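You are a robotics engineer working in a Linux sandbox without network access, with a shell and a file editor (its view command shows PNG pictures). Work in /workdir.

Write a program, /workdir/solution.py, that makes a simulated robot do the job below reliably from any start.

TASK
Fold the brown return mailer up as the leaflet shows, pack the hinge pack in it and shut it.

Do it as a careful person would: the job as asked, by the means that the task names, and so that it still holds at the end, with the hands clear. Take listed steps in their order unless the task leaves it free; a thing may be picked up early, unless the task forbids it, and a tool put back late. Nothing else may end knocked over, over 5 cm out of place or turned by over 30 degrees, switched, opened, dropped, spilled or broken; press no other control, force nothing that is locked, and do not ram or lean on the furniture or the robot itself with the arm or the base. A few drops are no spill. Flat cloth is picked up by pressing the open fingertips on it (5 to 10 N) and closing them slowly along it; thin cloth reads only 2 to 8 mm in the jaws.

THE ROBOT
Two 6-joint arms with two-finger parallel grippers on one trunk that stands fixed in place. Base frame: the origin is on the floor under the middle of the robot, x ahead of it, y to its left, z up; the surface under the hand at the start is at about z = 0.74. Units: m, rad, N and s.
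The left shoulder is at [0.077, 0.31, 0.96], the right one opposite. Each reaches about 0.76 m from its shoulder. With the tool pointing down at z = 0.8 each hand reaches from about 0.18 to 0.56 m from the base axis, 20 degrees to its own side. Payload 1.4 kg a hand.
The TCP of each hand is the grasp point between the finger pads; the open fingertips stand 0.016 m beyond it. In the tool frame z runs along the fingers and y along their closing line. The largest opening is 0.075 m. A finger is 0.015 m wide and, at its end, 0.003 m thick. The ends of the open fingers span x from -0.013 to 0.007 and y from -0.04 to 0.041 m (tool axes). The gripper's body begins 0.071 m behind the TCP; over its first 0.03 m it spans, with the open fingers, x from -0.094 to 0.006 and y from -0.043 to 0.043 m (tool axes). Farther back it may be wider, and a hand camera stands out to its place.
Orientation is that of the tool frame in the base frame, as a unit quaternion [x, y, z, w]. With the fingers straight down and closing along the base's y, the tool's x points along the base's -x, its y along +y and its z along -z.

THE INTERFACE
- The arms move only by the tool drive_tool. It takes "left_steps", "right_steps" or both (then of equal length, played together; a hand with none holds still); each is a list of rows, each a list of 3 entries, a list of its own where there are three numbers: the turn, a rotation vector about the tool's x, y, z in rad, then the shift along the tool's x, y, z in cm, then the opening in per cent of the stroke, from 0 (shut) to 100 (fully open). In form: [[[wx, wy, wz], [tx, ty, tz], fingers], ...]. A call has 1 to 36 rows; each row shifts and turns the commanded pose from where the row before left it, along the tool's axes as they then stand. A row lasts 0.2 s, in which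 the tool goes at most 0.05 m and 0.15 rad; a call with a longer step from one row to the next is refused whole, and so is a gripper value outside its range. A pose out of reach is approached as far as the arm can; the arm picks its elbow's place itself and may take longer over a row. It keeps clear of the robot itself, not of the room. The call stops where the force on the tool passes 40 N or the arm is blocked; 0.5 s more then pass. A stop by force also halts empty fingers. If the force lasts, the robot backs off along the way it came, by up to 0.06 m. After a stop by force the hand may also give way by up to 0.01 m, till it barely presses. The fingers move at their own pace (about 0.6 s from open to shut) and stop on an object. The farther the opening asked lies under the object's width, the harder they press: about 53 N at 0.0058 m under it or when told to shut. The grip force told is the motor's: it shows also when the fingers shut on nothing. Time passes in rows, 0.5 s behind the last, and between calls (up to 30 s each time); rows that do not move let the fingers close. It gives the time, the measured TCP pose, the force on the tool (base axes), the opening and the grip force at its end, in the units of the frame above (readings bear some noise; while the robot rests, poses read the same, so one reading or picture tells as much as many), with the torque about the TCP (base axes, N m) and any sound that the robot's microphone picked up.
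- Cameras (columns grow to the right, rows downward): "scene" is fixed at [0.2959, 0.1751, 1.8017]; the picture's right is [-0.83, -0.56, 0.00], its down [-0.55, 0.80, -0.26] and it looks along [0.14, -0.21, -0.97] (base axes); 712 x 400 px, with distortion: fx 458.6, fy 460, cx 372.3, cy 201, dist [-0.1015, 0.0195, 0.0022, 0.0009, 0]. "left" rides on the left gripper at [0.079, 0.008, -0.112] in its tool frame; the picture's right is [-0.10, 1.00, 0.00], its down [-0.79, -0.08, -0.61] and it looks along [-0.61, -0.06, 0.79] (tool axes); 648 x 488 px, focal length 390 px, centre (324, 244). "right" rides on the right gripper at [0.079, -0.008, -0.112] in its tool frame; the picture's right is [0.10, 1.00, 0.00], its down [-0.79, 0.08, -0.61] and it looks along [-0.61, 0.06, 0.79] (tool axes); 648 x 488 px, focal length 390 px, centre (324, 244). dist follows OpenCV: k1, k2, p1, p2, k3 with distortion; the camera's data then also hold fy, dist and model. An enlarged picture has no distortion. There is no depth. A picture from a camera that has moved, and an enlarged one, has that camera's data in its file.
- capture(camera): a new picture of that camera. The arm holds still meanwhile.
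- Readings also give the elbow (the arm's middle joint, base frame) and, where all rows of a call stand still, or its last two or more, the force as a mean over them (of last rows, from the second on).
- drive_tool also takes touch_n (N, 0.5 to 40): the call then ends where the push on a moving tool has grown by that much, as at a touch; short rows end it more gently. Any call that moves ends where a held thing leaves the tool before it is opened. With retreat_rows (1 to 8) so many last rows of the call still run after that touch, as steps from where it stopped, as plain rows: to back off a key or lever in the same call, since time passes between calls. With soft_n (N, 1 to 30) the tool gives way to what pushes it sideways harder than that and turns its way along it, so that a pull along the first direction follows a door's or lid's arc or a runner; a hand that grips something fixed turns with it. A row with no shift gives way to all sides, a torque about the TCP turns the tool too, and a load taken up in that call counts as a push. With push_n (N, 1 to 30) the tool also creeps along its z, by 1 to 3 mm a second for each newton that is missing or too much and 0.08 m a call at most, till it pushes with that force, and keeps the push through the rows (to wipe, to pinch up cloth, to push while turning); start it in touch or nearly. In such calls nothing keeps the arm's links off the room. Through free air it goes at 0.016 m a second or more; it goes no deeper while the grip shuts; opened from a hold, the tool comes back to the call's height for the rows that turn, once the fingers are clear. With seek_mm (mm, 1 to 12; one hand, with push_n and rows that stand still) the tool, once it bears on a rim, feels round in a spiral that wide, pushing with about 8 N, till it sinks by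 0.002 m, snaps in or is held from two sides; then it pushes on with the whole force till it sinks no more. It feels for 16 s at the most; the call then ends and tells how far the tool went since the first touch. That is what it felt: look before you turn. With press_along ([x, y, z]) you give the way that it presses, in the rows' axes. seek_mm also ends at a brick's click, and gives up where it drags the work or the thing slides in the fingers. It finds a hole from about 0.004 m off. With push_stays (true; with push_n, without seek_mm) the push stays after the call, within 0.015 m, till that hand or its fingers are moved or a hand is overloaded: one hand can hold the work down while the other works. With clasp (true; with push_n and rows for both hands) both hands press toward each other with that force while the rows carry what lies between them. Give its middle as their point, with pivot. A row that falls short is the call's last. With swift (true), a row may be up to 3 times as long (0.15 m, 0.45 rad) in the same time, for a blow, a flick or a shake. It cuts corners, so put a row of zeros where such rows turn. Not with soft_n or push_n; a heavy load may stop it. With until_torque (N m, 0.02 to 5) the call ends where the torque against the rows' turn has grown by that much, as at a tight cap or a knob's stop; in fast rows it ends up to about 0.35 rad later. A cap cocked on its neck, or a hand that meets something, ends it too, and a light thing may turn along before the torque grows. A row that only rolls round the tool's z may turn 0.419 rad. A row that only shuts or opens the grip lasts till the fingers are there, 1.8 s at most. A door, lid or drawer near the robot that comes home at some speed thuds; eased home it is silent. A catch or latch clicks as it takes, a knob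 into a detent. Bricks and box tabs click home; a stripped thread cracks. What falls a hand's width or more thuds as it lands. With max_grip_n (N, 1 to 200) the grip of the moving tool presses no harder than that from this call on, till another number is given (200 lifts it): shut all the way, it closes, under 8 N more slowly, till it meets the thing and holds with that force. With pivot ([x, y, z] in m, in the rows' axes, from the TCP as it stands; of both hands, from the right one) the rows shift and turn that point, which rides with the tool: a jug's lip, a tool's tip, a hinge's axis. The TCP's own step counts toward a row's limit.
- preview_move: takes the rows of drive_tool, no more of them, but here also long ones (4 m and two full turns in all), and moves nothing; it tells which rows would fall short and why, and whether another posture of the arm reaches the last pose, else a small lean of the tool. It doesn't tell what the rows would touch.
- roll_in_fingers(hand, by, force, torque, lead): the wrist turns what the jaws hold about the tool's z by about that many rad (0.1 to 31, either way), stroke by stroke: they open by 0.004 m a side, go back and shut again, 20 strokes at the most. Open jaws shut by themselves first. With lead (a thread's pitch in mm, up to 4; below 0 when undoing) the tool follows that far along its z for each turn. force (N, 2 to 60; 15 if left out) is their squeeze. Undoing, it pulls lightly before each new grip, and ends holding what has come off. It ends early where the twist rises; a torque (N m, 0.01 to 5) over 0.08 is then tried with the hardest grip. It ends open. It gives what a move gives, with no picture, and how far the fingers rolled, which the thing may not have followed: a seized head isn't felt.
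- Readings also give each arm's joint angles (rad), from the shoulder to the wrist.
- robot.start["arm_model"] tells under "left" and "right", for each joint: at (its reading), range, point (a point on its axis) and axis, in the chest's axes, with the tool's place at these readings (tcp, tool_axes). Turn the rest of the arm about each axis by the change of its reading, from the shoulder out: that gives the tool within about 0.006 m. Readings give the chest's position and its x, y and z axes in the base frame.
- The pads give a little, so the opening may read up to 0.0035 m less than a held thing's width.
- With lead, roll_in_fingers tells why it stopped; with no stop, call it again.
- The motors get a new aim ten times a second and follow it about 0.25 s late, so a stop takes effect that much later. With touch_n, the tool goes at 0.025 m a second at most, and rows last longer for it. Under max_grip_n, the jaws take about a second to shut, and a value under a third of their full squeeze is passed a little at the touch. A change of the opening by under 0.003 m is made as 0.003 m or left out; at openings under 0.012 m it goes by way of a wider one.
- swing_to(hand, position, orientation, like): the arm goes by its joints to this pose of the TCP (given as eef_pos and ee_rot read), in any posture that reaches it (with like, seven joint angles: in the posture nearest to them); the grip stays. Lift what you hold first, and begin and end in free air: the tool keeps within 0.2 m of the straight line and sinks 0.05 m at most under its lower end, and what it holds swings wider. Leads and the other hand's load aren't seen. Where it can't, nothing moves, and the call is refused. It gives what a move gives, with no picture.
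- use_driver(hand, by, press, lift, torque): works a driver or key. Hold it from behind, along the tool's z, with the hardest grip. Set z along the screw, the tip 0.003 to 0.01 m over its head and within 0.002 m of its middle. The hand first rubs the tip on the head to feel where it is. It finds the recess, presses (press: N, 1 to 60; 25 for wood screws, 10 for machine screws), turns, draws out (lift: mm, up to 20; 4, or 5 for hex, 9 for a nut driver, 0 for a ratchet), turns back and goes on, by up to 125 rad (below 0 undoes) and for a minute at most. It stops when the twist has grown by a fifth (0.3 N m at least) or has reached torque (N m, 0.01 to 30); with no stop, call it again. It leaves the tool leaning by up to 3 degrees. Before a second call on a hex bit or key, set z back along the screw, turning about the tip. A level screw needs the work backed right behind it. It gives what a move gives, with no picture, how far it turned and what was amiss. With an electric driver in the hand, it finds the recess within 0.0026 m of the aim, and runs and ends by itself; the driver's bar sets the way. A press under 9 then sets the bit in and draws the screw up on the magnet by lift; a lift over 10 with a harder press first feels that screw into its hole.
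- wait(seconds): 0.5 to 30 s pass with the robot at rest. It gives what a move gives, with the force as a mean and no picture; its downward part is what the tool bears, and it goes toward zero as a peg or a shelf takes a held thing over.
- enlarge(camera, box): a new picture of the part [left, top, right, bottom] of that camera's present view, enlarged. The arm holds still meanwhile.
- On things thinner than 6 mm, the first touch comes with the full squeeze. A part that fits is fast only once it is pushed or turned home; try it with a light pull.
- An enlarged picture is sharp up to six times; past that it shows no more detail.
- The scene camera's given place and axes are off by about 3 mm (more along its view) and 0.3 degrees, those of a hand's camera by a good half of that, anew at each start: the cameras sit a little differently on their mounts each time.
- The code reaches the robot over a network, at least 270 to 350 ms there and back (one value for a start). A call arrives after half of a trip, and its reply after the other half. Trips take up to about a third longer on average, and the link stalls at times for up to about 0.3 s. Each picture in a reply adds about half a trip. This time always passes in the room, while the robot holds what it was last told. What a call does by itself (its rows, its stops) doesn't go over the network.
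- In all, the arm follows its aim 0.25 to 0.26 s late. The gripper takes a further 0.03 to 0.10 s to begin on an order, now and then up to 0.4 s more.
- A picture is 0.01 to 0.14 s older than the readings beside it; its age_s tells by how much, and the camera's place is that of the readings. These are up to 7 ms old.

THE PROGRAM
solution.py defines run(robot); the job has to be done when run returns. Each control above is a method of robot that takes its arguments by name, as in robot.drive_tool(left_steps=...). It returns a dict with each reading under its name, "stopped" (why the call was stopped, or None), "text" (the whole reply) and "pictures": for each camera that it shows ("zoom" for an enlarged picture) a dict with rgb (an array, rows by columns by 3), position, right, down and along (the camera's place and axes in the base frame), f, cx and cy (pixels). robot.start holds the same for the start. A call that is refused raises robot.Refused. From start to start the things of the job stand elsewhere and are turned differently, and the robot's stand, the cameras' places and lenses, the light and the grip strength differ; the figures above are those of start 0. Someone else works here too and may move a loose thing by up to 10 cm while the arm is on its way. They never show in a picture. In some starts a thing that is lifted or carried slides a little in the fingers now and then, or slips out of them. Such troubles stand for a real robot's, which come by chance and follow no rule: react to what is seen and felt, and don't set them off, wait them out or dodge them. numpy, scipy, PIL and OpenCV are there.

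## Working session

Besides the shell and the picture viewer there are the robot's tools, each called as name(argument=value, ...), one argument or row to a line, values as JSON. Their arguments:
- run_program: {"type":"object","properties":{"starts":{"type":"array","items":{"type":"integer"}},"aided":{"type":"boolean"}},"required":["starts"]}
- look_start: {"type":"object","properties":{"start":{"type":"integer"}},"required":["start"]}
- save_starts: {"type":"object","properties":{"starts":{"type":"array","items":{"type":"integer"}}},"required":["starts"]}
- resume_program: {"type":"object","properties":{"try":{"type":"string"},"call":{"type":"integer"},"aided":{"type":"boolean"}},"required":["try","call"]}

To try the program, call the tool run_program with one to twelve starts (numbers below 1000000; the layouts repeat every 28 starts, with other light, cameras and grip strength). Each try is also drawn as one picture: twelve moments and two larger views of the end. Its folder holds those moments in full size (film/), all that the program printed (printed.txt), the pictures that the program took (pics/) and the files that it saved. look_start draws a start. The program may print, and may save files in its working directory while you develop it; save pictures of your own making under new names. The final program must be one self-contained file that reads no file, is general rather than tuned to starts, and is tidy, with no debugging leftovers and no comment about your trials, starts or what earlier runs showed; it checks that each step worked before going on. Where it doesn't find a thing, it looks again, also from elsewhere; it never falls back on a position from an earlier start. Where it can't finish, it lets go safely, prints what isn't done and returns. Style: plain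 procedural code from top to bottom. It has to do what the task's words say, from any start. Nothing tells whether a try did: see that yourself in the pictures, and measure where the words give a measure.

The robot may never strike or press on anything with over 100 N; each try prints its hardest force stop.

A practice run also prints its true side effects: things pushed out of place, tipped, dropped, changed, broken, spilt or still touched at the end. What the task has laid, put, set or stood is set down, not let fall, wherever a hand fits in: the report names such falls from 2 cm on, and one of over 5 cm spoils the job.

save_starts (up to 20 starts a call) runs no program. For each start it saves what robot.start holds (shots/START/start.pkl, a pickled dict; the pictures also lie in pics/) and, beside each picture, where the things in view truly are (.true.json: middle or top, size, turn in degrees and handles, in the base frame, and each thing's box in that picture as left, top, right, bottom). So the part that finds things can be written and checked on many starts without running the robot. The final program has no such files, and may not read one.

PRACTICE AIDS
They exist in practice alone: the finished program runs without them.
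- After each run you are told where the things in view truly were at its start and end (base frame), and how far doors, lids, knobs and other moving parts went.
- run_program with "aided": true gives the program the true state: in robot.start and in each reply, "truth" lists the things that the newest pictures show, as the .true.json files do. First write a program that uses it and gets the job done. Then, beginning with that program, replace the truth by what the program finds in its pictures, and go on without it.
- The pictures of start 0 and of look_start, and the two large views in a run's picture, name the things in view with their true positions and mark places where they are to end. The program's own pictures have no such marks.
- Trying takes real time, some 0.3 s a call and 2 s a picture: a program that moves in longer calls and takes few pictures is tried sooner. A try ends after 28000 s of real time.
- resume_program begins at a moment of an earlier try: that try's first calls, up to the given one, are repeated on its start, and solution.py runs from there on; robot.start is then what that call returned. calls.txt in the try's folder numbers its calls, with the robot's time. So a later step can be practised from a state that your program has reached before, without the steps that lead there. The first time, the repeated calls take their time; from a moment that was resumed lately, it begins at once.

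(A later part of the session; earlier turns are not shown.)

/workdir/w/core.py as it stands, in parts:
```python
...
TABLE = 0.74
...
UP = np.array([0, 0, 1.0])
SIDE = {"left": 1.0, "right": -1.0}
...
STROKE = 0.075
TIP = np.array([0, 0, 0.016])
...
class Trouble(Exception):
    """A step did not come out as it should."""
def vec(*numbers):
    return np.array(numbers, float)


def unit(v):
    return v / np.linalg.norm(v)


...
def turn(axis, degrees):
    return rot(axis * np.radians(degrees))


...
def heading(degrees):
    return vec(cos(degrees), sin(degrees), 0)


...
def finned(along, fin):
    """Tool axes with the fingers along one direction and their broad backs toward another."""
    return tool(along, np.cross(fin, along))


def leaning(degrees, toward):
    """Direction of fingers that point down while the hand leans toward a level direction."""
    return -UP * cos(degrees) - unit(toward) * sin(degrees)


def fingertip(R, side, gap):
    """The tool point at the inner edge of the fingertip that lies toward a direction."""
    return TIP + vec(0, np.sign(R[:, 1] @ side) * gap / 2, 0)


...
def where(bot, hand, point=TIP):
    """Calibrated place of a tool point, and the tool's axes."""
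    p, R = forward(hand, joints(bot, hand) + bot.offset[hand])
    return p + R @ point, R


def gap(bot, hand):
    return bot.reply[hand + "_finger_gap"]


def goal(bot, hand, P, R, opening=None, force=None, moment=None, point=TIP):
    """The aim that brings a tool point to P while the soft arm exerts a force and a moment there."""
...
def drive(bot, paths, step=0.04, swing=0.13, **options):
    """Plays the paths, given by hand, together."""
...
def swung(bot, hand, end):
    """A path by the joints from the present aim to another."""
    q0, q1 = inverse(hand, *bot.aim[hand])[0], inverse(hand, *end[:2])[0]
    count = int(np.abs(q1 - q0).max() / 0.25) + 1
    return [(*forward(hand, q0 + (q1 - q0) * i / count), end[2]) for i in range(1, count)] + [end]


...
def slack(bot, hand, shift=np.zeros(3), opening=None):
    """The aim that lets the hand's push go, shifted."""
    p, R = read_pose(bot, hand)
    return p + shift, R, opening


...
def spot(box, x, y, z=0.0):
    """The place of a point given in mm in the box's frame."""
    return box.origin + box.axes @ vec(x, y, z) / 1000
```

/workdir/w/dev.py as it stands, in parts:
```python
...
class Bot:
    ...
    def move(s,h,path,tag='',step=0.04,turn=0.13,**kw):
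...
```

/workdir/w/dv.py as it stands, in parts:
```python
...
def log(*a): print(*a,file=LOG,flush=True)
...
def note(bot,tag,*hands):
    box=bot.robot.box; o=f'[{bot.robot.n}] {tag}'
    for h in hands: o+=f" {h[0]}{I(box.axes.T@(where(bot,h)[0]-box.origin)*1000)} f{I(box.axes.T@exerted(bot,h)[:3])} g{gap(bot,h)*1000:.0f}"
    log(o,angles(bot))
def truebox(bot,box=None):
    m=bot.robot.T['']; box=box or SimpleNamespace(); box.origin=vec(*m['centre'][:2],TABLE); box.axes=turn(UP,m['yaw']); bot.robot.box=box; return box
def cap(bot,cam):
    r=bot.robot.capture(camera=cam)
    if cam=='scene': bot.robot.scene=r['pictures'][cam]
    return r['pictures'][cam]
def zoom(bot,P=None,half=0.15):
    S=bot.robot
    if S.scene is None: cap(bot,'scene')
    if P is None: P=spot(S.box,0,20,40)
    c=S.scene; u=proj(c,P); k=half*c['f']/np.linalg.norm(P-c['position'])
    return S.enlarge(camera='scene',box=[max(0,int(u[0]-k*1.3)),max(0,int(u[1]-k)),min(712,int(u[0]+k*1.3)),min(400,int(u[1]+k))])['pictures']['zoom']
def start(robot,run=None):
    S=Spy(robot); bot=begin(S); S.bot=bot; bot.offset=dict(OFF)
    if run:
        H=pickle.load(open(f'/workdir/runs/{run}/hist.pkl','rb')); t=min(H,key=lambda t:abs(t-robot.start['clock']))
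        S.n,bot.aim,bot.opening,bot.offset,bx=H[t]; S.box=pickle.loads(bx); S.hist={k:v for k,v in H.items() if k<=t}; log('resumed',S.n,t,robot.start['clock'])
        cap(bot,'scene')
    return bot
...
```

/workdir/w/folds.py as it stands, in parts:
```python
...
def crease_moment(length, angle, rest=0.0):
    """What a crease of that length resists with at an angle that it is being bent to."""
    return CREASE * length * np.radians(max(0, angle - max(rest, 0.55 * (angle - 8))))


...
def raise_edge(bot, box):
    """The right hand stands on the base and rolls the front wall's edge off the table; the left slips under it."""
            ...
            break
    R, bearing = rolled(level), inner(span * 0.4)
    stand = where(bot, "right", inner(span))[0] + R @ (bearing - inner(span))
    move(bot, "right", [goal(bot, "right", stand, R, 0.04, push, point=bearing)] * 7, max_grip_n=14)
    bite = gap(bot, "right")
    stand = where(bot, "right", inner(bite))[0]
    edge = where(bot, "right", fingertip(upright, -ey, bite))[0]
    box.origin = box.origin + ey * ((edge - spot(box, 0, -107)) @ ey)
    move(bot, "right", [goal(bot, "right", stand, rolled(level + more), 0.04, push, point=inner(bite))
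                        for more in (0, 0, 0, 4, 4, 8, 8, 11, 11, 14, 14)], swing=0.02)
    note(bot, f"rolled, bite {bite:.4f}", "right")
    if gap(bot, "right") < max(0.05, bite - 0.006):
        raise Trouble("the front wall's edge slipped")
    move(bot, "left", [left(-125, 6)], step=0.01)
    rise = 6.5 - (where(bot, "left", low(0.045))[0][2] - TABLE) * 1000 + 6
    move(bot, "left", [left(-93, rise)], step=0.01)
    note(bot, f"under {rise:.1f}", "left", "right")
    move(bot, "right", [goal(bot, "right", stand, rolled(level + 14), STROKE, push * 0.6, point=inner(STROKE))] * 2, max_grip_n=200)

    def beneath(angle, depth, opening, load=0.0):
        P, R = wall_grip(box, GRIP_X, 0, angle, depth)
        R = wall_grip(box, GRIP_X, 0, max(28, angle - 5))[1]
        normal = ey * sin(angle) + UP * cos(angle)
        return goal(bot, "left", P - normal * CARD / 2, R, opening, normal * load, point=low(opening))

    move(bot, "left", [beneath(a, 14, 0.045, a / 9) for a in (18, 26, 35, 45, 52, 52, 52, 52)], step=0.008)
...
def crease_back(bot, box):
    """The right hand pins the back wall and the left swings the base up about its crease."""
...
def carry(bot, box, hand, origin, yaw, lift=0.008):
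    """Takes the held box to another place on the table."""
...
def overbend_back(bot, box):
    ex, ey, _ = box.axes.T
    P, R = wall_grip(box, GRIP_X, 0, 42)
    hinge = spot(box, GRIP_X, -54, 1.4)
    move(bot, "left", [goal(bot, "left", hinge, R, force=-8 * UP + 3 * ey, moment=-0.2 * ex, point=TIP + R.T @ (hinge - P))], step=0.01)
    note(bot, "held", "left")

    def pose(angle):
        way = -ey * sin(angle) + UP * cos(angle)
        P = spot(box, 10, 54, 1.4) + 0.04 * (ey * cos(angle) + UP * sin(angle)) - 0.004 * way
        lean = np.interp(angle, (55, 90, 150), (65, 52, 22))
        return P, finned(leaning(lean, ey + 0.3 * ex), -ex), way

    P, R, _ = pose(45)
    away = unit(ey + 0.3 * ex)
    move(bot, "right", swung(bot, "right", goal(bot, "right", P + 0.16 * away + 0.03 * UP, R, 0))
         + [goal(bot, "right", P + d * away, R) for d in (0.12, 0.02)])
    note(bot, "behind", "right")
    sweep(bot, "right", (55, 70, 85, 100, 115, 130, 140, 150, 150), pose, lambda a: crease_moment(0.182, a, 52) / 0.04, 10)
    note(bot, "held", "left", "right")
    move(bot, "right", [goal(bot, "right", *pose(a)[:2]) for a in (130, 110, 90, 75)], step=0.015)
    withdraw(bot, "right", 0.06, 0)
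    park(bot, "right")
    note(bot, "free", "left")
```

```bash
cd /workdir; w/L
```

```text
resumed 15 49.7 49.7
[22] rolled, bite 0.0680 r(-43 -66 4) f(-4 -2 -24) g49  |386 -134 741 y178 t0
TROUBLE the front wall's edge slipped
[22] end l(72 -143 35) f(1 -0 0) g45 r(-43 -66 4) f(-4 -2 -24) g49  |386 -134 741 y178 t0
```

```bash
cd /workdir; cat > solution.py <<'E'
import sys; sys.path.insert(0,'/workdir/w')
from folds import *; import dv
def trial(bot,box,sq,N,bear,span,x):
    ex, ey, _ = box.axes.T; push=-N*UP; F=lambda:bot.robot.T['front wall']['now']
    upright = finned(-UP, -ex); rolled = lambda degrees: turn(-ex, degrees) @ upright
    inner = lambda g: fingertip(upright, ey, g); outer = fingertip(upright, -ey, span)
    roll = lambda: np.degrees(np.arcsin(-np.sign(upright[:, 1] @ ey) * where(bot, "right")[1][2, 1]))
    right = lambda y, z: goal(bot, "right", spot(box, x, y, z), rolled(-11), span, point=outer)
    def st():
        g=gap(bot,'right'); a,b=[box.axes.T@(where(bot,'right',fingertip(upright,s*ey,g))[0]-box.origin)*1000 for s in (1,-1)]
        return f' [{roll():.1f} i{a[1]:.0f},{a[2]:.1f} o{b[1]:.0f},{b[2]:.1f} g{g*1000:.1f} F{F():.1f}]'
    move(bot,'right',swung(bot, "right", right(-120, 40)) + [right(-120, 12)],max_grip_n=200)
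    move(bot,'right',[right(-120, -4)] * 2, step=0.006)
    height = (where(bot, "right", outer)[0][2] - TABLE) * 1000
    move(bot, "right", [right(-91, height - 3)] * 2, step=0.006); o=f'{sq} {N} {bear}:'+st()
    edge, level = where(bot, "right", outer)[0], -2
    for _ in range(3):
        R = rolled(level)
        move(bot, "right", [goal(bot, "right", edge + R @ (TIP - outer), R, span, push)] * 3, step=0.008, swing=0.06)
        asked, level = level, roll()
        if abs(asked - level) < 1.5: break
    o+=st()
    R, bearing = rolled(level), inner(span * bear)
    stand = where(bot, "right", inner(span))[0] + R @ (bearing - inner(span))
    move(bot, "right", [goal(bot, "right", stand, R, 0.04, push, point=bearing)] * 7, max_grip_n=sq); o+=st()
    bite=gap(bot, "right"); stand = where(bot, "right", inner(bite))[0]
    for more in ((0,0,0,3),(7,7)):
        move(bot, "right", [goal(bot, "right", stand, rolled(level + m), 0.04, push, point=inner(bite)) for m in more], swing=0.02); o+=st()
    log(o,'%.0f'%(bot.robot.T['']['centre'][1]*1000-box.origin[1]*1000))
    move(bot,'right',[slack(bot,'right',opening=STROKE)]*2+[slack(bot,'right',0.04*UP)],max_grip_n=200)
def run(robot):
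  bot=dv.start(robot,'037_start24'); box=bot.robot.box
  for a in [(14,24,0.4,0.069,-45),(14,24,0,0.069,-45),(20,26,0.2,0.069,-45)]*3:
    truebox(bot,box)
    try: trial(bot,box,*a)
    except Trouble as e: log('T',e)
E
```

```text
(no output)
```

resume_program(
  try="037_start24",
  call=15,
  aided=true,
)

```text
start 24: the program ran to its end; ended at 202 s after 73 calls; force stops 0; side effects: none; picture: runs/041_start24/film.png
truly, at the start (base frame, m): brown return mailer middle [0.449, -0.07, 0.741], turned 175.0 degrees; hinge pack middle [0.574, 0.25, 0.753], turned -89.0 degrees; brown return mailer inside top [0.448, -0.074, 0.743], turned 175.0 degrees; brown return mailer right back ear middle [0.328, -0.138, 0.741], turned to 0.0 degrees (shut 90.0, open 0.0); brown return mailer right lid wing middle [0.333, -0.221, 0.741], turned to 0.0 degrees (shut 90.0, open 0.0); brown return mailer right wall top middle [0.3, -0.056, 0.741], turned to 0.0 degrees (shut 90.0, open 0.0); brown return mailer right outer wall middle [0.329, -0.059, 0.741], turned to -0.0 degrees (shut 90.0, open 0.0); brown return mailer right inner wall middle [0.27, -0.053, 0.741], turned to 0.0 degrees (shut 90.0, open 0.0); brown return mailer back wall middle [0.441, -0.151, 0.741], turned to -0.0 degrees (shut 90.0, open 0.0); brown return mailer lid middle [0.434, -0.229, 0.741], turned to -0.0 degrees (shut 90.0, open 0.0); brown return mailer right front ear middle [0.343, 0.019, 0.741], turned to -0.0 degrees (shut 90.0, open 0.0); brown return mailer tuck flap middle [0.427, -0.304, 0.741], turned to -0.0 degrees (shut 90.0, open 0.0); brown return mailer front wall middle [0.456, 0.01, 0.741], turned to 0.0 degrees (shut 90.0, open 0.0); brown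 return mailer left lid wing middle [0.534, -0.24, 0.741], turned to 0.0 degrees (shut 90.0, open 0.0); brown return mailer left back ear middle [0.554, -0.16, 0.741], turned to 0.0 degrees (shut 90.0, open 0.0); brown return mailer left outer wall middle [0.568, -0.082, 0.741], turned to -0.0 degrees (shut 90.0, open 0.0)
truly, at the end (base frame, m): brown return mailer middle [0.376, -0.182, 0.742], turned 174.0 degrees; hinge pack middle [0.574, 0.25, 0.753], turned -89.0 degrees; brown return mailer inside top [0.376, -0.186, 0.743], turned 174.0 degrees; brown return mailer front wall middle [0.385, -0.102, 0.742], turned to 0.1 degrees (shut 90.0, open 0.0); brown return mailer left front ear middle [0.498, -0.116, 0.742], turned to 0.4 degrees (shut 90.0, open 0.0); brown return mailer left outer wall middle [0.496, -0.195, 0.742], turned to 0.1 degrees (shut 90.0, open 0.0); brown return mailer left wall top middle [0.525, -0.198, 0.742], turned to 0.0 degrees (shut 90.0, open 0.0); brown return mailer right front ear middle [0.272, -0.091, 0.742], turned to 0.1 degrees (shut 90.0, open 0.0); brown return mailer left inner wall middle [0.554, -0.202, 0.742], turned to 0.0 degrees (shut 90.0, open 0.0); brown return mailer back wall middle [0.367, -0.262, 0.741], turned to 0.0 degrees (shut 90.0, open 0.0); brown return mailer left back ear middle [0.48, -0.273, 0.742], turned to 0.2 degrees (shut 90.0, open 0.0); brown return mailer right outer wall middle [0.257, -0.168, 0.742], turned to 0.0 degrees (shut 90.0, open 0.0); brown return mailer right wall top middle [0.227, -0.165, 0.742], turned to 0.0 degrees (shut 90.0, open 0.0); brown return mailer right back ear middle [0.255, -0.248, 0.742], turned to 0.0 degrees (shut 90.0, open 0.0); brown return mailer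 right inner wall middle [0.198, -0.162, 0.742], turned to -0.0 degrees (shut 90.0, open 0.0); brown return mailer lid middle [0.359, -0.34, 0.742], turned to 0.0 degrees (shut 90.0, open 0.0)
truly, parts that move: brown return mailer right back ear turns from 90 (shut) to 0 (open) degrees: 0 at the start, 0 to 0 on the way, 0 at the end; brown return mailer right lid wing turns from 90 (shut) to 0 (open) degrees: 0 at the start, 0 to 0 on the way, 0 at the end; brown return mailer right wall top turns from 90 (shut) to 0 (open) degrees: 0 at the start, 0 to 0 on the way, 0 at the end; brown return mailer right outer wall turns from 90 (shut) to 0 (open) degrees: -0 at the start, -0 to 0.1 on the way, 0 at the end; brown return mailer right inner wall turns from 90 (shut) to 0 (open) degrees: 0 at the start, 0 to 0 on the way, -0 at the end; brown return mailer back wall turns from 90 (shut) to 0 (open) degrees: -0 at the start, -0 to -0 on the way, 0 at the end; brown return mailer lid turns from 90 (shut) to 0 (open) degrees: -0 at the start, -0 to -0 on the way, 0 at the end; brown return mailer right front ear turns from 90 (shut) to 0 (open) degrees: -0 at the start, -0 to 0.1 on the way, 0.1 at the end
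```

```bash
cd /workdir; w/L 260
```

```text
resumed 15 49.7 49.7
14 24 0.4: [-9.2 i-34,11.6 o-102,0.6 g69.1 F-0.1] [-2.7 i-34,-0.0 o-103,-3.3 g68.9 F0.0] [-2.6 i-36,-0.3 o-104,-3.4 g68.0 F0.1] [-0.3 i-35,-0.4 o-103,-0.8 g68.0 F2.7] [3.2 i-35,-0.5 o-103,3.3 g67.9 F7.5] -4
14 24 0: [-9.5 i-34,11.8 o-102,0.4 g68.8 F0.0] [-2.6 i-33,-0.4 o-102,-3.6 g68.6 F0.0] [-2.7 i-34,-0.5 o-102,-3.7 g67.7 F0.0] [-0.1 i-35,-0.4 o-103,-0.5 g67.3 F3.0] [3.4 i-35,-0.5 o-102,3.5 g67.1 F7.6] -4
20 26 0.2: [-9.7 i-33,11.7 o-101,0.1 g69.1 F-0.0] [-2.9 i-32,-1.0 o-100,-4.5 g68.8 F0.0] [-2.7 i-33,-1.1 o-101,-4.4 g68.0 F0.0] [-0.5 i-34,-0.6 o-102,-1.2 g67.9 F2.5] [3.3 i-34,-0.8 o-101,3.0 g67.7 F7.5] -4
14 24 0.4: [-9.4 i-32,11.4 o-100,0.2 g68.6 F-0.0] [-2.8 i-32,-0.4 o-101,-3.7 g68.4 F0.0] [-2.6 i-34,-0.3 o-102,-3.4 g67.9 F0.0] [-0.4 i-34,-0.3 o-101,-0.7 g67.5 F2.6] [3.3 i-34,-0.4 o-101,3.4 g67.3 F7.4] -6
14 24 0: [-9.8 i-29,11.9 o-97,0.1 g69.1 F-0.0] [-2.7 i-29,-0.2 o-97,-3.4 g68.8 F0.0] [-2.8 i-29,-0.3 o-97,-3.6 g68.0 F0.0] [-0.5 i-30,-0.4 o-98,-1.0 g67.9 F2.4] [3.5 i-30,-0.3 o-97,3.8 g67.7 F7.7] -8
20 26 0.2: [-9.7 i-31,11.6 o-99,-0.0 g68.8 F-0.0] [-2.8 i-30,-1.0 o-98,-4.3 g68.6 F0.0] [-2.7 i-31,-0.7 o-99,-3.9 g67.9 F0.0] [-0.3 i-32,-0.8 o-100,-1.2 g67.7 F2.8] [3.3 i-32,-0.5 o-99,3.4 g67.3 F7.7] -7
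14 24 0.4: [-9.5 i-32,11.2 o-100,-0.2 g69.1 F0.0] [-2.8 i-32,-0.1 o-101,-3.5 g68.8 F0.0] [-2.7 i-34,-0.4 o-102,-3.6 g68.0 F0.0] [-0.6 i-34,-0.5 o-102,-1.2 g67.9 F2.5] [3.0 i-34,-0.6 o-101,3.0 g67.7 F7.3] -6
14 24 0: [-9.6 i-33,11.2 o-100,-0.3 g68.8 F-0.0] [-2.7 i-32,-0.4 o-101,-3.7 g68.4 F0.0] [-2.9 i-33,-0.4 o-100,-3.8 g67.3 F0.0] [-0.6 i-35,-0.4 o-102,-1.0 g67.1 F2.5] [3.6 i-34,-0.5 o-101,3.8 g67.0 F7.9] -5
20 26 0.2: [-9.3 i-33,10.7 o-101,-0.5 g69.1 F-0.0] [-2.9 i-32,-1.1 o-101,-4.5 g68.8 F0.0] [-2.8 i-34,-0.8 o-102,-4.1 g67.9 F0.1] [-0.5 i-35,-0.8 o-103,-1.3 g67.9 F2.5] [3.1 i-34,-0.8 o-102,2.9 g67.7 F7.4] -5
```

```bash
cd /workdir/w; python3 - <<'E'
s=open('folds.py').read()
old=s[s.index('    move(bot, "right", [goal(bot, "right", stand, rolled(level + more), 0.04'):s.index('    move(bot, "left", [left(-125, 6)]')]
s=s.replace(old,'''    for more in (0, 3, 6, 9, 12, 14):
        move(bot, "right", [goal(bot, "right", stand, rolled(level + more), 0.04, push, point=inner(bite))] * 2, swing=0.02)
        log(f"   {roll():.1f} g{gap(bot, 'right') * 1000:.1f} F{bot.robot.T['front wall']['now']}")
        if gap(bot, "right") < max(0.05, bite - 0.006):
            raise Trouble("the front wall's edge slipped")
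''')
open('folds.py','w').write(s)
E
cat > ../solution.py <<'E'
import sys; sys.path.insert(0,'/workdir/w')
from folds import *; import dv
def run(robot):
  bot=dv.start(robot,'037_start24')
  try:
    for i in range(3):
        try: box=truebox(bot); raise_edge(bot,box); break
        except Trouble as e:
            log(e); drive(bot,{h:[slack(bot,h,opening=STROKE)]*2+[slack(bot,h,0.04*UP)] for h in SIDE},max_grip_n=200)
    cap(bot,'left'); truebox(bot,box)
    carry(bot,box,'left',vec(0.39,-0.01,TABLE),165); note(bot,'carried','left'); cap(bot,'scene'); truebox(bot,box); crease_back(bot,box); zoom(bot); truebox(bot,box); overbend_back(bot,box); zoom(bot)
  except Trouble as e: log('TROUBLE',e); note(bot,'end','left','right'); zoom(bot)
E
```

```text
(no output)
```

resume_program(
  try="037_start24",
  call=15,
  aided=true,
)

```text
start 24: the program ran to its end; ended at 131 s after 45 calls; force stops 1, the hardest at 40 N; side effects: none; picture: runs/042_start24/film.png
truly, at the start (base frame, m): brown return mailer middle [0.449, -0.07, 0.741], turned 175.0 degrees; hinge pack middle [0.574, 0.25, 0.753], turned -89.0 degrees; brown return mailer inside top [0.448, -0.074, 0.743], turned 175.0 degrees; brown return mailer right back ear middle [0.328, -0.138, 0.741], turned to 0.0 degrees (shut 90.0, open 0.0); brown return mailer right lid wing middle [0.333, -0.221, 0.741], turned to 0.0 degrees (shut 90.0, open 0.0); brown return mailer right wall top middle [0.3, -0.056, 0.741], turned to 0.0 degrees (shut 90.0, open 0.0); brown return mailer right outer wall middle [0.329, -0.059, 0.741], turned to -0.0 degrees (shut 90.0, open 0.0); brown return mailer right inner wall middle [0.27, -0.053, 0.741], turned to 0.0 degrees (shut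 90.0, open 0.0); brown return mailer back wall middle [0.441, -0.151, 0.741], turned to -0.0 degrees (shut 90.0, open 0.0); brown return mailer lid middle [0.434, -0.229, 0.741], turned to -0.0 degrees (shut 90.0, open 0.0); brown return mailer right front ear middle [0.343, 0.019, 0.741], turned to -0.0 degrees (shut 90.0, open 0.0); brown return mailer tuck flap middle [0.427, -0.304, 0.741], turned to -0.0 degrees (shut 90.0, open 0.0); brown return mailer front wall middle [0.456, 0.01, 0.741], turned to 0.0 degrees (shut 90.0, open 0.0); brown return mailer left lid wing middle [0.534, -0.24, 0.741], turned to 0.0 degrees (shut 90.0, open 0.0); brown return mailer left back ear middle [0.554, -0.16, 0.741], turned to 0.0 degrees (shut 90.0, open 0.0); brown return mailer left outer wall middle [0.568, -0.082, 0.741], turned to -0.0 degrees (shut 90.0, open 0.0)
truly, at the end (base frame, m): brown return mailer middle [0.385, -0.143, 0.742], turned 178.0 degrees; hinge pack middle [0.574, 0.25, 0.753], turned -89.0 degrees; brown return mailer inside top [0.385, -0.147, 0.743], turned 178.0 degrees; brown return mailer back wall middle [0.381, -0.223, 0.742], turned to 0.1 degrees (shut 90.0, open 0.0); brown return mailer lid middle [0.378, -0.302, 0.742], turned to 0.0 degrees (shut 90.0, open 0.0); brown return mailer front wall middle [0.388, -0.063, 0.742], turned to 0.1 degrees (shut 90.0, open 0.0); brown return mailer right front ear middle [0.275, -0.059, 0.742], turned to 0.1 degrees (shut 90.0, open 0.0); brown return mailer right back ear middle [0.268, -0.217, 0.742], turned to 0.1 degrees (shut 90.0, open 0.0); brown return mailer right lid wing middle [0.277, -0.299, 0.742], turned to 0.1 degrees (shut 90.0, open 0.0); brown return mailer left back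 ear middle [0.495, -0.227, 0.742], turned to 0.1 degrees (shut 90.0, open 0.0); brown return mailer right outer wall middle [0.265, -0.138, 0.742], turned to 0.0 degrees (shut 90.0, open 0.0); brown return mailer left lid wing middle [0.479, -0.307, 0.742], turned to 0.0 degrees (shut 90.0, open 0.0); brown return mailer tuck flap middle [0.375, -0.377, 0.742], turned to 0.0 degrees (shut 90.0, open 0.0); brown return mailer right wall top middle [0.235, -0.137, 0.742], turned to 0.0 degrees (shut 90.0, open 0.0); brown return mailer left front ear middle [0.501, -0.068, 0.742], turned to 0.1 degrees (shut 90.0, open 0.0); brown return mailer left outer wall middle [0.505, -0.148, 0.742], turned to 0.0 degrees (shut 90.0, open 0.0)
truly, parts that move: brown return mailer right back ear turns from 90 (shut) to 0 (open) degrees: 0 at the start, 0 to 0.1 on the way, 0.1 at the end; brown return mailer right lid wing turns from 90 (shut) to 0 (open) degrees: 0 at the start, 0 to 0.1 on the way, 0.1 at the end; brown return mailer right wall top turns from 90 (shut) to 0 (open) degrees: 0 at the start, 0 to 0 on the way, 0 at the end; brown return mailer right outer wall turns from 90 (shut) to 0 (open) degrees: -0 at the start, -0 to 0.1 on the way, 0 at the end; brown return mailer right inner wall turns from 90 (shut) to 0 (open) degrees: 0 at the start, 0 to 0 on the way, 0 at the end; brown return mailer back wall turns from 90 (shut) to 0 (open) degrees: -0 at the start, -0 to 0.1 on the way, 0.1 at the end; brown return mailer lid turns from 90 (shut) to 0 (open) degrees: -0 at the start, -0 to -0 on the way, 0 at the end; brown return mailer right front ear turns from 90 (shut) to 0 (open) degrees: -0 at the start, -0 to 0.1 on the way, 0.1 at the end
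```

```bash
cd /workdir; w/L
```

```text
resumed 15 49.7 49.7
   -2.4 g67.9 F0.0
   -0.6 g67.9 F2.4
   2.2 g67.7 F6.3
   5.0 g67.5 F10.1
   7.8 g67.1 F13.6
   9.4 g49.1 F0.1
the front wall's edge slipped
   -2.2 g68.0 F0.2
   -0.3 g68.0 F2.9
   2.7 g67.9 F6.8
   5.2 g67.7 F10.4
   8.0 g67.3 F13.7
   9.4 g49.5 F0.2
the front wall's edge slipped
   -2.3 g68.0 F0.1
   -0.0 g67.9 F3.1
   2.5 g67.7 F6.5
   5.6 g67.5 F10.5
   8.2 g67.1 F13.9
   9.3 g49.7 F0.1
the front wall's edge slipped
[54] carried l(67 -142 73) f(2 1 -1) g75  |385 -143 742 y178 t0
[58] pinned l(33 -287 73) f(3 1 -1) g75 r(21 81 -1) f(-3 1 -19) g0  |385 -143 742 y178 t0
  [59] !!  the force on the tool passed its limit at 40 N (the readings are from after the stop); the commanded pose is now the measured one
TROUBLE a move was cut short
[59] end l(46 -110 35) f(0 0 0) g75 r(25 74 8) f(-3 1 -21) g0  |385 -143 742 y178 t0
```

```bash
cd /workdir/w; sed -i 's/for more in (0, 3, 6, 9, 12, 14):/for more in (0, 5, 10):/; s/rolled(level + 14), STROKE/rolled(level + 10), STROKE/; s/rise = 6.5 - /rise = 5.5 - /' folds.py; sed -i 's/^    cap(bot,.left.); truebox(bot,box)$/    else: return\n    cap(bot,"left"); truebox(bot,box)/' ../solution.py
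```

```text
(no output)
```

resume_program(
  try="037_start24",
  call=15,
  aided=true,
)

```text
start 24: the program ran to its end; ended at 129 s after 35 calls; force stops 0; side effects: mailer front is still touched; picture: runs/043_start24/film.png
truly, at the start (base frame, m): brown return mailer middle [0.449, -0.07, 0.741], turned 175.0 degrees; hinge pack middle [0.574, 0.25, 0.753], turned -89.0 degrees; brown return mailer inside top [0.448, -0.074, 0.743], turned 175.0 degrees; brown return mailer right back ear middle [0.328, -0.138, 0.741], turned to 0.0 degrees (shut 90.0, open 0.0); brown return mailer right lid wing middle [0.333, -0.221, 0.741], turned to 0.0 degrees (shut 90.0, open 0.0); brown return mailer right wall top middle [0.3, -0.056, 0.741], turned to 0.0 degrees (shut 90.0, open 0.0); brown return mailer right outer wall middle [0.329, -0.059, 0.741], turned to -0.0 degrees (shut 90.0, open 0.0); brown return mailer right inner wall middle [0.27, -0.053, 0.741], turned to 0.0 degrees (shut 90.0, open 0.0); brown return mailer back wall middle [0.441, -0.151, 0.741], turned to -0.0 degrees (shut 90.0, open 0.0); brown return mailer lid middle [0.434, -0.229, 0.741], turned to -0.0 degrees (shut 90.0, open 0.0); brown return mailer right front ear middle [0.343, 0.019, 0.741], turned to -0.0 degrees (shut 90.0, open 0.0); brown return mailer tuck flap middle [0.427, -0.304, 0.741], turned to -0.0 degrees (shut 90.0, open 0.0); brown return mailer front wall middle [0.456, 0.01, 0.741], turned to 0.0 degrees (shut 90.0, open 0.0); brown return mailer left lid wing middle [0.534, -0.24, 0.741], turned to 0.0 degrees (shut 90.0, open 0.0); brown return mailer left back ear middle [0.554, -0.16, 0.741], turned to 0.0 degrees (shut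 90.0, open 0.0); brown return mailer left outer wall middle [0.568, -0.082, 0.741], turned to -0.0 degrees (shut 90.0, open 0.0)
truly, at the end (base frame, m): brown return mailer middle [0.383, -0.027, 0.741], turned 167.0 degrees; hinge pack middle [0.574, 0.25, 0.753], turned -89.0 degrees; brown return mailer inside top [0.382, -0.031, 0.743], turned 167.0 degrees; brown return mailer right front ear middle [0.289, 0.07, 0.757], turned to 0.0 degrees (shut 90.0, open 0.0); brown return mailer front wall middle [0.4, 0.045, 0.758], turned to 39.0 degrees (shut 90.0, open 0.0); brown return mailer tuck flap middle [0.343, -0.205, 0.869], turned to -0.0 degrees (shut 90.0, open 0.0); brown return mailer right outer wall middle [0.266, 0.0, 0.742], turned to 0.7 degrees (shut 90.0, open 0.0); brown return mailer right wall top middle [0.237, 0.006, 0.742], turned to 0.1 degrees (shut 90.0, open 0.0); brown return mailer lid middle [0.355, -0.153, 0.816], turned to 0.2 degrees (shut 90.0, open 0.0); brown return mailer right inner wall middle [0.208, 0.013, 0.743], turned to 0.0 degrees (shut 90.0, open 0.0); brown return mailer right lid wing middle [0.256, -0.131, 0.817], turned to 1.3 degrees (shut 90.0, open 0.0); brown return mailer right back ear middle [0.257, -0.072, 0.76], turned to 1.3 degrees (shut 90.0, open 0.0); brown return mailer back wall middle [0.367, -0.098, 0.76], turned to 44.7 degrees (shut 90.0, open 0.0); brown return mailer left front ear middle [0.51, 0.019, 0.757], turned to 0.3 degrees (shut 90.0, open 0.0); brown return mailer left lid wing middle [0.453, -0.176, 0.817], turned to 0.2 degrees (shut 90.0, open 0.0); brown return mailer left outer wall middle [0.5, -0.054, 0.742], turned to 0.4 degrees (shut 90.0, open 0.0)
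truly, parts that move: brown return mailer right back ear turns from 90 (shut) to 0 (open) degrees: 0 at the start, 0 to 1.4 on the way, 1.3 at the end; brown return mailer right lid wing turns from 90 (shut) to 0 (open) degrees: 0 at the start, 0 to 1.4 on the way, 1.3 at the end; brown return mailer right wall top turns from 90 (shut) to 0 (open) degrees: 0 at the start, 0 to 0.1 on the way, 0.1 at the end; brown return mailer right outer wall turns from 90 (shut) to 0 (open) degrees: -0 at the start, -0 to 2.1 on the way, 0.7 at the end; brown return mailer right inner wall turns from 90 (shut) to 0 (open) degrees: 0 at the start, 0 to 0 on the way, 0 at the end; brown return mailer back wall turns from 90 (shut) to 0 (open) degrees: -0 at the start, -0.1 to 89.6 on the way, 44.7 at the end; brown return mailer lid turns from 90 (shut) to 0 (open) degrees: -0 at the start, -0 to 0.5 on the way, 0.2 at the end; brown return mailer right front ear turns from 90 (shut) to 0 (open) degrees: -0 at the start, -0 to 0.1 on the way, 0 at the end
```

```bash
cd /workdir; w/L
```

```text
resumed 15 49.7 49.7
   -2.4 g67.7 F0.0
   1.2 g67.3 F4.6
   5.8 g67.1 F11.0
[26] under 2.9 l(72 -84 25) f(-0 2 -2) g45 r(-46 -72 3) f(-1 2 -24) g67 F=11 |386 -135 741 y178 t0
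[28] up l(75 -57 48) f(3 1 6) g46 r(-44 -75 5) f(-9 -4 -15) g75 F=46 |387 -141 742 y-179 t0
[29] in l(72 -64 31) f(-3 2 -1) g45 r(-44 -74 5) f(-8 -3 -15) g75 F=22 |387 -141 741 y-178 t0
[32] pinched l(73 -70 19) f(-3 0 -4) g2 F=26 |379 -148 746 y178 t2
[34] carried l(66 -81 14) f(-5 -5 -4) g2 F=27 |395 -11 743 y167 t1
[38] pinned l(69 -83 14) f(-5 -4 -4) g2 r(22 82 -1) f(-1 -1 -21) g0 F=27 |395 -10 742 y167 t0
[39] base 30 l(73 -63 66) f(-3 4 2) g2 r(22 82 -1) f(-1 -1 -21) g0 B=23 F=28 |392 -13 763 y169 t23
[40] base 60 l(70 -16 118) f(4 5 -4) g2 r(22 82 -1) f(-2 -1 -21) g0 B=54 F=18 |388 -31 786 y169 t55
[41] base 96 l(65 60 142) f(-18 22 1) g2 r(22 82 -1) f(-2 -1 -21) g0 B=89 F=8 |382 -62 795 y169 t89
[43] eased l(70 -21 116) f(-3 1 -2) g2 r(22 82 -1) f(-2 -1 -21) g0 B=53 F=16 |388 -30 785 y169 t53
[46] lowered l(74 -73 15) f(-6 -4 -3) g2 B=45 F=26 |387 -19 742 y167 t1
[48] held l(71 -70 17) f(2 3 -6) g2 B=45 F=39 |383 -27 742 y167 t0
  [49] !! out of reach, approached as far as the arm can: row 8 (row 8: the arm would meet the robot's body; short by 0.006 m and 0.052 rad)
TROUBLE a move was cut short
[49] end l(71 -70 17) f(2 3 -6) g2 r(32 263 55) f(0 0 0) g0 B=45 F=39 |383 -27 741 y167 t0
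```

```bash
cd /workdir/w; python3 - <<'E'
s=open('folds.py').read()
s=s.replace('lean = np.interp(angle, (55, 90, 150), (65, 52, 22))','lean = np.interp(angle, (45, 90, 150), (71, 52, 22))')
s=s.replace('return P, finned(leaning(lean, ey + 0.3 * ex), -ex), way','return P, finned(leaning(lean, away), -ex), way')
s=s.replace('    away = unit(ey + 0.3 * ex)\n','').replace('''    def pose(angle):
        way = -ey''','''    away = heading(-90)

    def pose(angle):
        way = -ey''').replace('spot(box, 10, 54, 1.4) + 0.04','spot(box, 0, 54, 1.4) + 0.04').replace('P, R, _ = pose(45)','P, R, _ = pose(42)').replace('P + 0.16 * away + 0.03 * UP','P + 0.16 * away + 0.02 * UP').replace('(55, 70, 85, 100, 115','(52, 68, 84, 100, 115').replace('crease_moment(0.182, a, 52)','crease_moment(0.182, a, 45)')
open('folds.py','w').write(s)
E
cat > ../solution.py <<'E'
import sys; sys.path.insert(0,'/workdir/w')
from folds import *; import dv
def run(robot):
  bot=dv.start(robot,'043_start24')
  try:
    box=truebox(bot); overbend_back(bot,box); zoom(bot)
  except Trouble as e: log('TROUBLE',e); note(bot,'end','left','right'); zoom(bot)
E
```

```text
(no output)
```

resume_program(
  try="043_start24",
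  call=46,
  aided=true,
)

```text
start 24: the program ran to its end; ended at 160 s after 17 calls; force stops 0; side effects: mailer front is still touched; picture: runs/044_start24/film.png
truly, at the start (base frame, m): brown return mailer middle [0.449, -0.07, 0.741], turned 175.0 degrees; hinge pack middle [0.574, 0.25, 0.753], turned -89.0 degrees; brown return mailer inside top [0.448, -0.074, 0.743], turned 175.0 degrees; brown return mailer right back ear middle [0.328, -0.138, 0.741], turned to 0.0 degrees (shut 90.0, open 0.0); brown return mailer right lid wing middle [0.333, -0.221, 0.741], turned to 0.0 degrees (shut 90.0, open 0.0); brown return mailer right wall top middle [0.3, -0.056, 0.741], turned to 0.0 degrees (shut 90.0, open 0.0); brown return mailer right outer wall middle [0.329, -0.059, 0.741], turned to -0.0 degrees (shut 90.0, open 0.0); brown return mailer right inner wall middle [0.27, -0.053, 0.741], turned to 0.0 degrees (shut 90.0, open 0.0); brown return mailer back wall middle [0.441, -0.151, 0.741], turned to -0.0 degrees (shut 90.0, open 0.0); brown return mailer lid middle [0.434, -0.229, 0.741], turned to -0.0 degrees (shut 90.0, open 0.0); brown return mailer right front ear middle [0.343, 0.019, 0.741], turned to -0.0 degrees (shut 90.0, open 0.0); brown return mailer tuck flap middle [0.427, -0.304, 0.741], turned to -0.0 degrees (shut 90.0, open 0.0); brown return mailer front wall middle [0.456, 0.01, 0.741], turned to 0.0 degrees (shut 90.0, open 0.0); brown return mailer left lid wing middle [0.534, -0.24, 0.741], turned to 0.0 degrees (shut 90.0, open 0.0); brown return mailer left back ear middle [0.554, -0.16, 0.741], turned to 0.0 degrees (shut 90.0, open 0.0); brown return mailer left outer wall middle [0.568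, -0.082, 0.741], turned to -0.0 degrees (shut 90.0, open 0.0)
truly, at the end (base frame, m): brown return mailer middle [0.384, -0.026, 0.741], turned 167.0 degrees; hinge pack middle [0.574, 0.25, 0.753], turned -89.0 degrees; brown return mailer inside top [0.383, -0.03, 0.743], turned 167.0 degrees; brown return mailer right front ear middle [0.289, 0.071, 0.757], turned to 0.0 degrees (shut 90.0, open 0.0); brown return mailer front wall middle [0.4, 0.046, 0.758], turned to 39.1 degrees (shut 90.0, open 0.0); brown return mailer right outer wall middle [0.267, 0.0, 0.742], turned to 0.0 degrees (shut 90.0, open 0.0); brown return mailer right wall top middle [0.237, 0.007, 0.742], turned to 0.1 degrees (shut 90.0, open 0.0); brown return mailer right inner wall middle [0.209, 0.013, 0.742], turned to 0.0 degrees (shut 90.0, open 0.0); brown return mailer right back ear middle [0.26, -0.059, 0.766], turned to -10.1 degrees (shut 90.0, open 0.0); brown return mailer back wall middle [0.371, -0.08, 0.768], turned to 86.4 degrees (shut 90.0, open 0.0); brown return mailer right lid wing middle [0.272, -0.062, 0.848], turned to 1.3 degrees (shut 90.0, open 0.0); brown return mailer left front ear middle [0.51, 0.02, 0.757], turned to 0.2 degrees (shut 90.0, open 0.0); brown return mailer lid middle [0.37, -0.085, 0.847], turned to 0.2 degrees (shut 90.0, open 0.0); brown return mailer left outer wall middle [0.501, -0.053, 0.742], turned to 0.0 degrees (shut 90.0, open 0.0); brown return mailer tuck flap middle [0.369, -0.089, 0.922], turned to -0.0 degrees (shut 90.0, open 0.0); brown return mailer left back ear middle [0.481, -0.109, 0.766], turned to -10.1 degrees (shut 90.0, open 0.0)
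truly, parts that move: brown return mailer right back ear turns from 90 (shut) to 0 (open) degrees: 0 at the start, -23.5 to 1.4 on the way, -10.1 at the end; brown return mailer right lid wing turns from 90 (shut) to 0 (open) degrees: 0 at the start, 0 to 1.4 on the way, 1.3 at the end; brown return mailer right wall top turns from 90 (shut) to 0 (open) degrees: 0 at the start, 0 to 0.1 on the way, 0.1 at the end; brown return mailer right outer wall turns from 90 (shut) to 0 (open) degrees: -0 at the start, -0 to 2.1 on the way, 0 at the end; brown return mailer right inner wall turns from 90 (shut) to 0 (open) degrees: 0 at the start, 0 to 0 on the way, 0 at the end; brown return mailer back wall turns from 90 (shut) to 0 (open) degrees: -0 at the start, -0.1 to 146.2 on the way, 86.4 at the end; brown return mailer lid turns from 90 (shut) to 0 (open) degrees: -0 at the start, -0 to 0.5 on the way, 0.2 at the end; brown return mailer right front ear turns from 90 (shut) to 0 (open) degrees: -0 at the start, -0 to 0.1 on the way, 0 at the end
```

```bash
cd /workdir; w/L
```

```text
resumed 46 124.1 124.1
[48] held l(71 -71 17) f(2 4 -7) g2 B=45 F=39 |384 -26 742 y167 t0
  [49] !! the right forearm leant on something, up to 11 N
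[49] behind r(-3 107 24) f(-3 1 -0) g0 B=45 F=39 |384 -26 742 y167 t0
[50] 52 lag -1.4 x-0.2 r(-1 82 33) f(0 -2 1) g0 B=59 F=39 |384 -26 741 y167 t0
[51] 68 lag -5.4 x-1.0 r(0 69 43) f(-6 -2 -0) g0 B=76 F=41 |384 -26 744 y167 t2
[52] 84 lag -12.0 x-3.2 r(1 51 52) f(-9 -3 -1) g0 B=101 F=39 |384 -26 742 y167 t0
[53] 100 lag -9.8 x-5.1 r(1 40 49) f(-3 -4 0) g0 B=114 F=39 |384 -26 741 y167 t0
[54] 115 lag -8.9 x-6.0 r(0 29 43) f(1 -2 -0) g0 B=127 F=39 |384 -26 741 y167 t0
[55] 130 lag -5.2 x-6.0 r(-0 23 37) f(-2 -5 -3) g0 B=136 F=39 |384 -26 741 y167 t0
[56] 140 lag 0.0 x-6.0 r(-0 21 35) f(-3 -6 -7) g0 B=139 F=39 LBE=-5 RBE=-5 |384 -26 741 y167 t0
[57] 150 lag 4.6 x-5.0 r(-1 19 31) f(-6 -10 -11) g0 B=142 F=39 LBE=-11 RBE=-11 |384 -26 741 y167 t0
[58] 150 lag 3.0 x-4.3 r(-0 18 30) f(-1 -6 -11) g0 B=144 F=39 LBE=-16 RBE=-16 |384 -26 741 y167 t0
[59] held l(71 -71 17) f(2 4 -7) g2 r(-1 17 29) f(1 -4 -10) g0 B=146 F=39 LBE=-24 RBE=-24 |384 -26 741 y167 t0
[62] free l(71 -71 17) f(2 3 -7) g2 B=86 F=39 LBE=-10 RBE=-10 |384 -26 742 y167 t0
```

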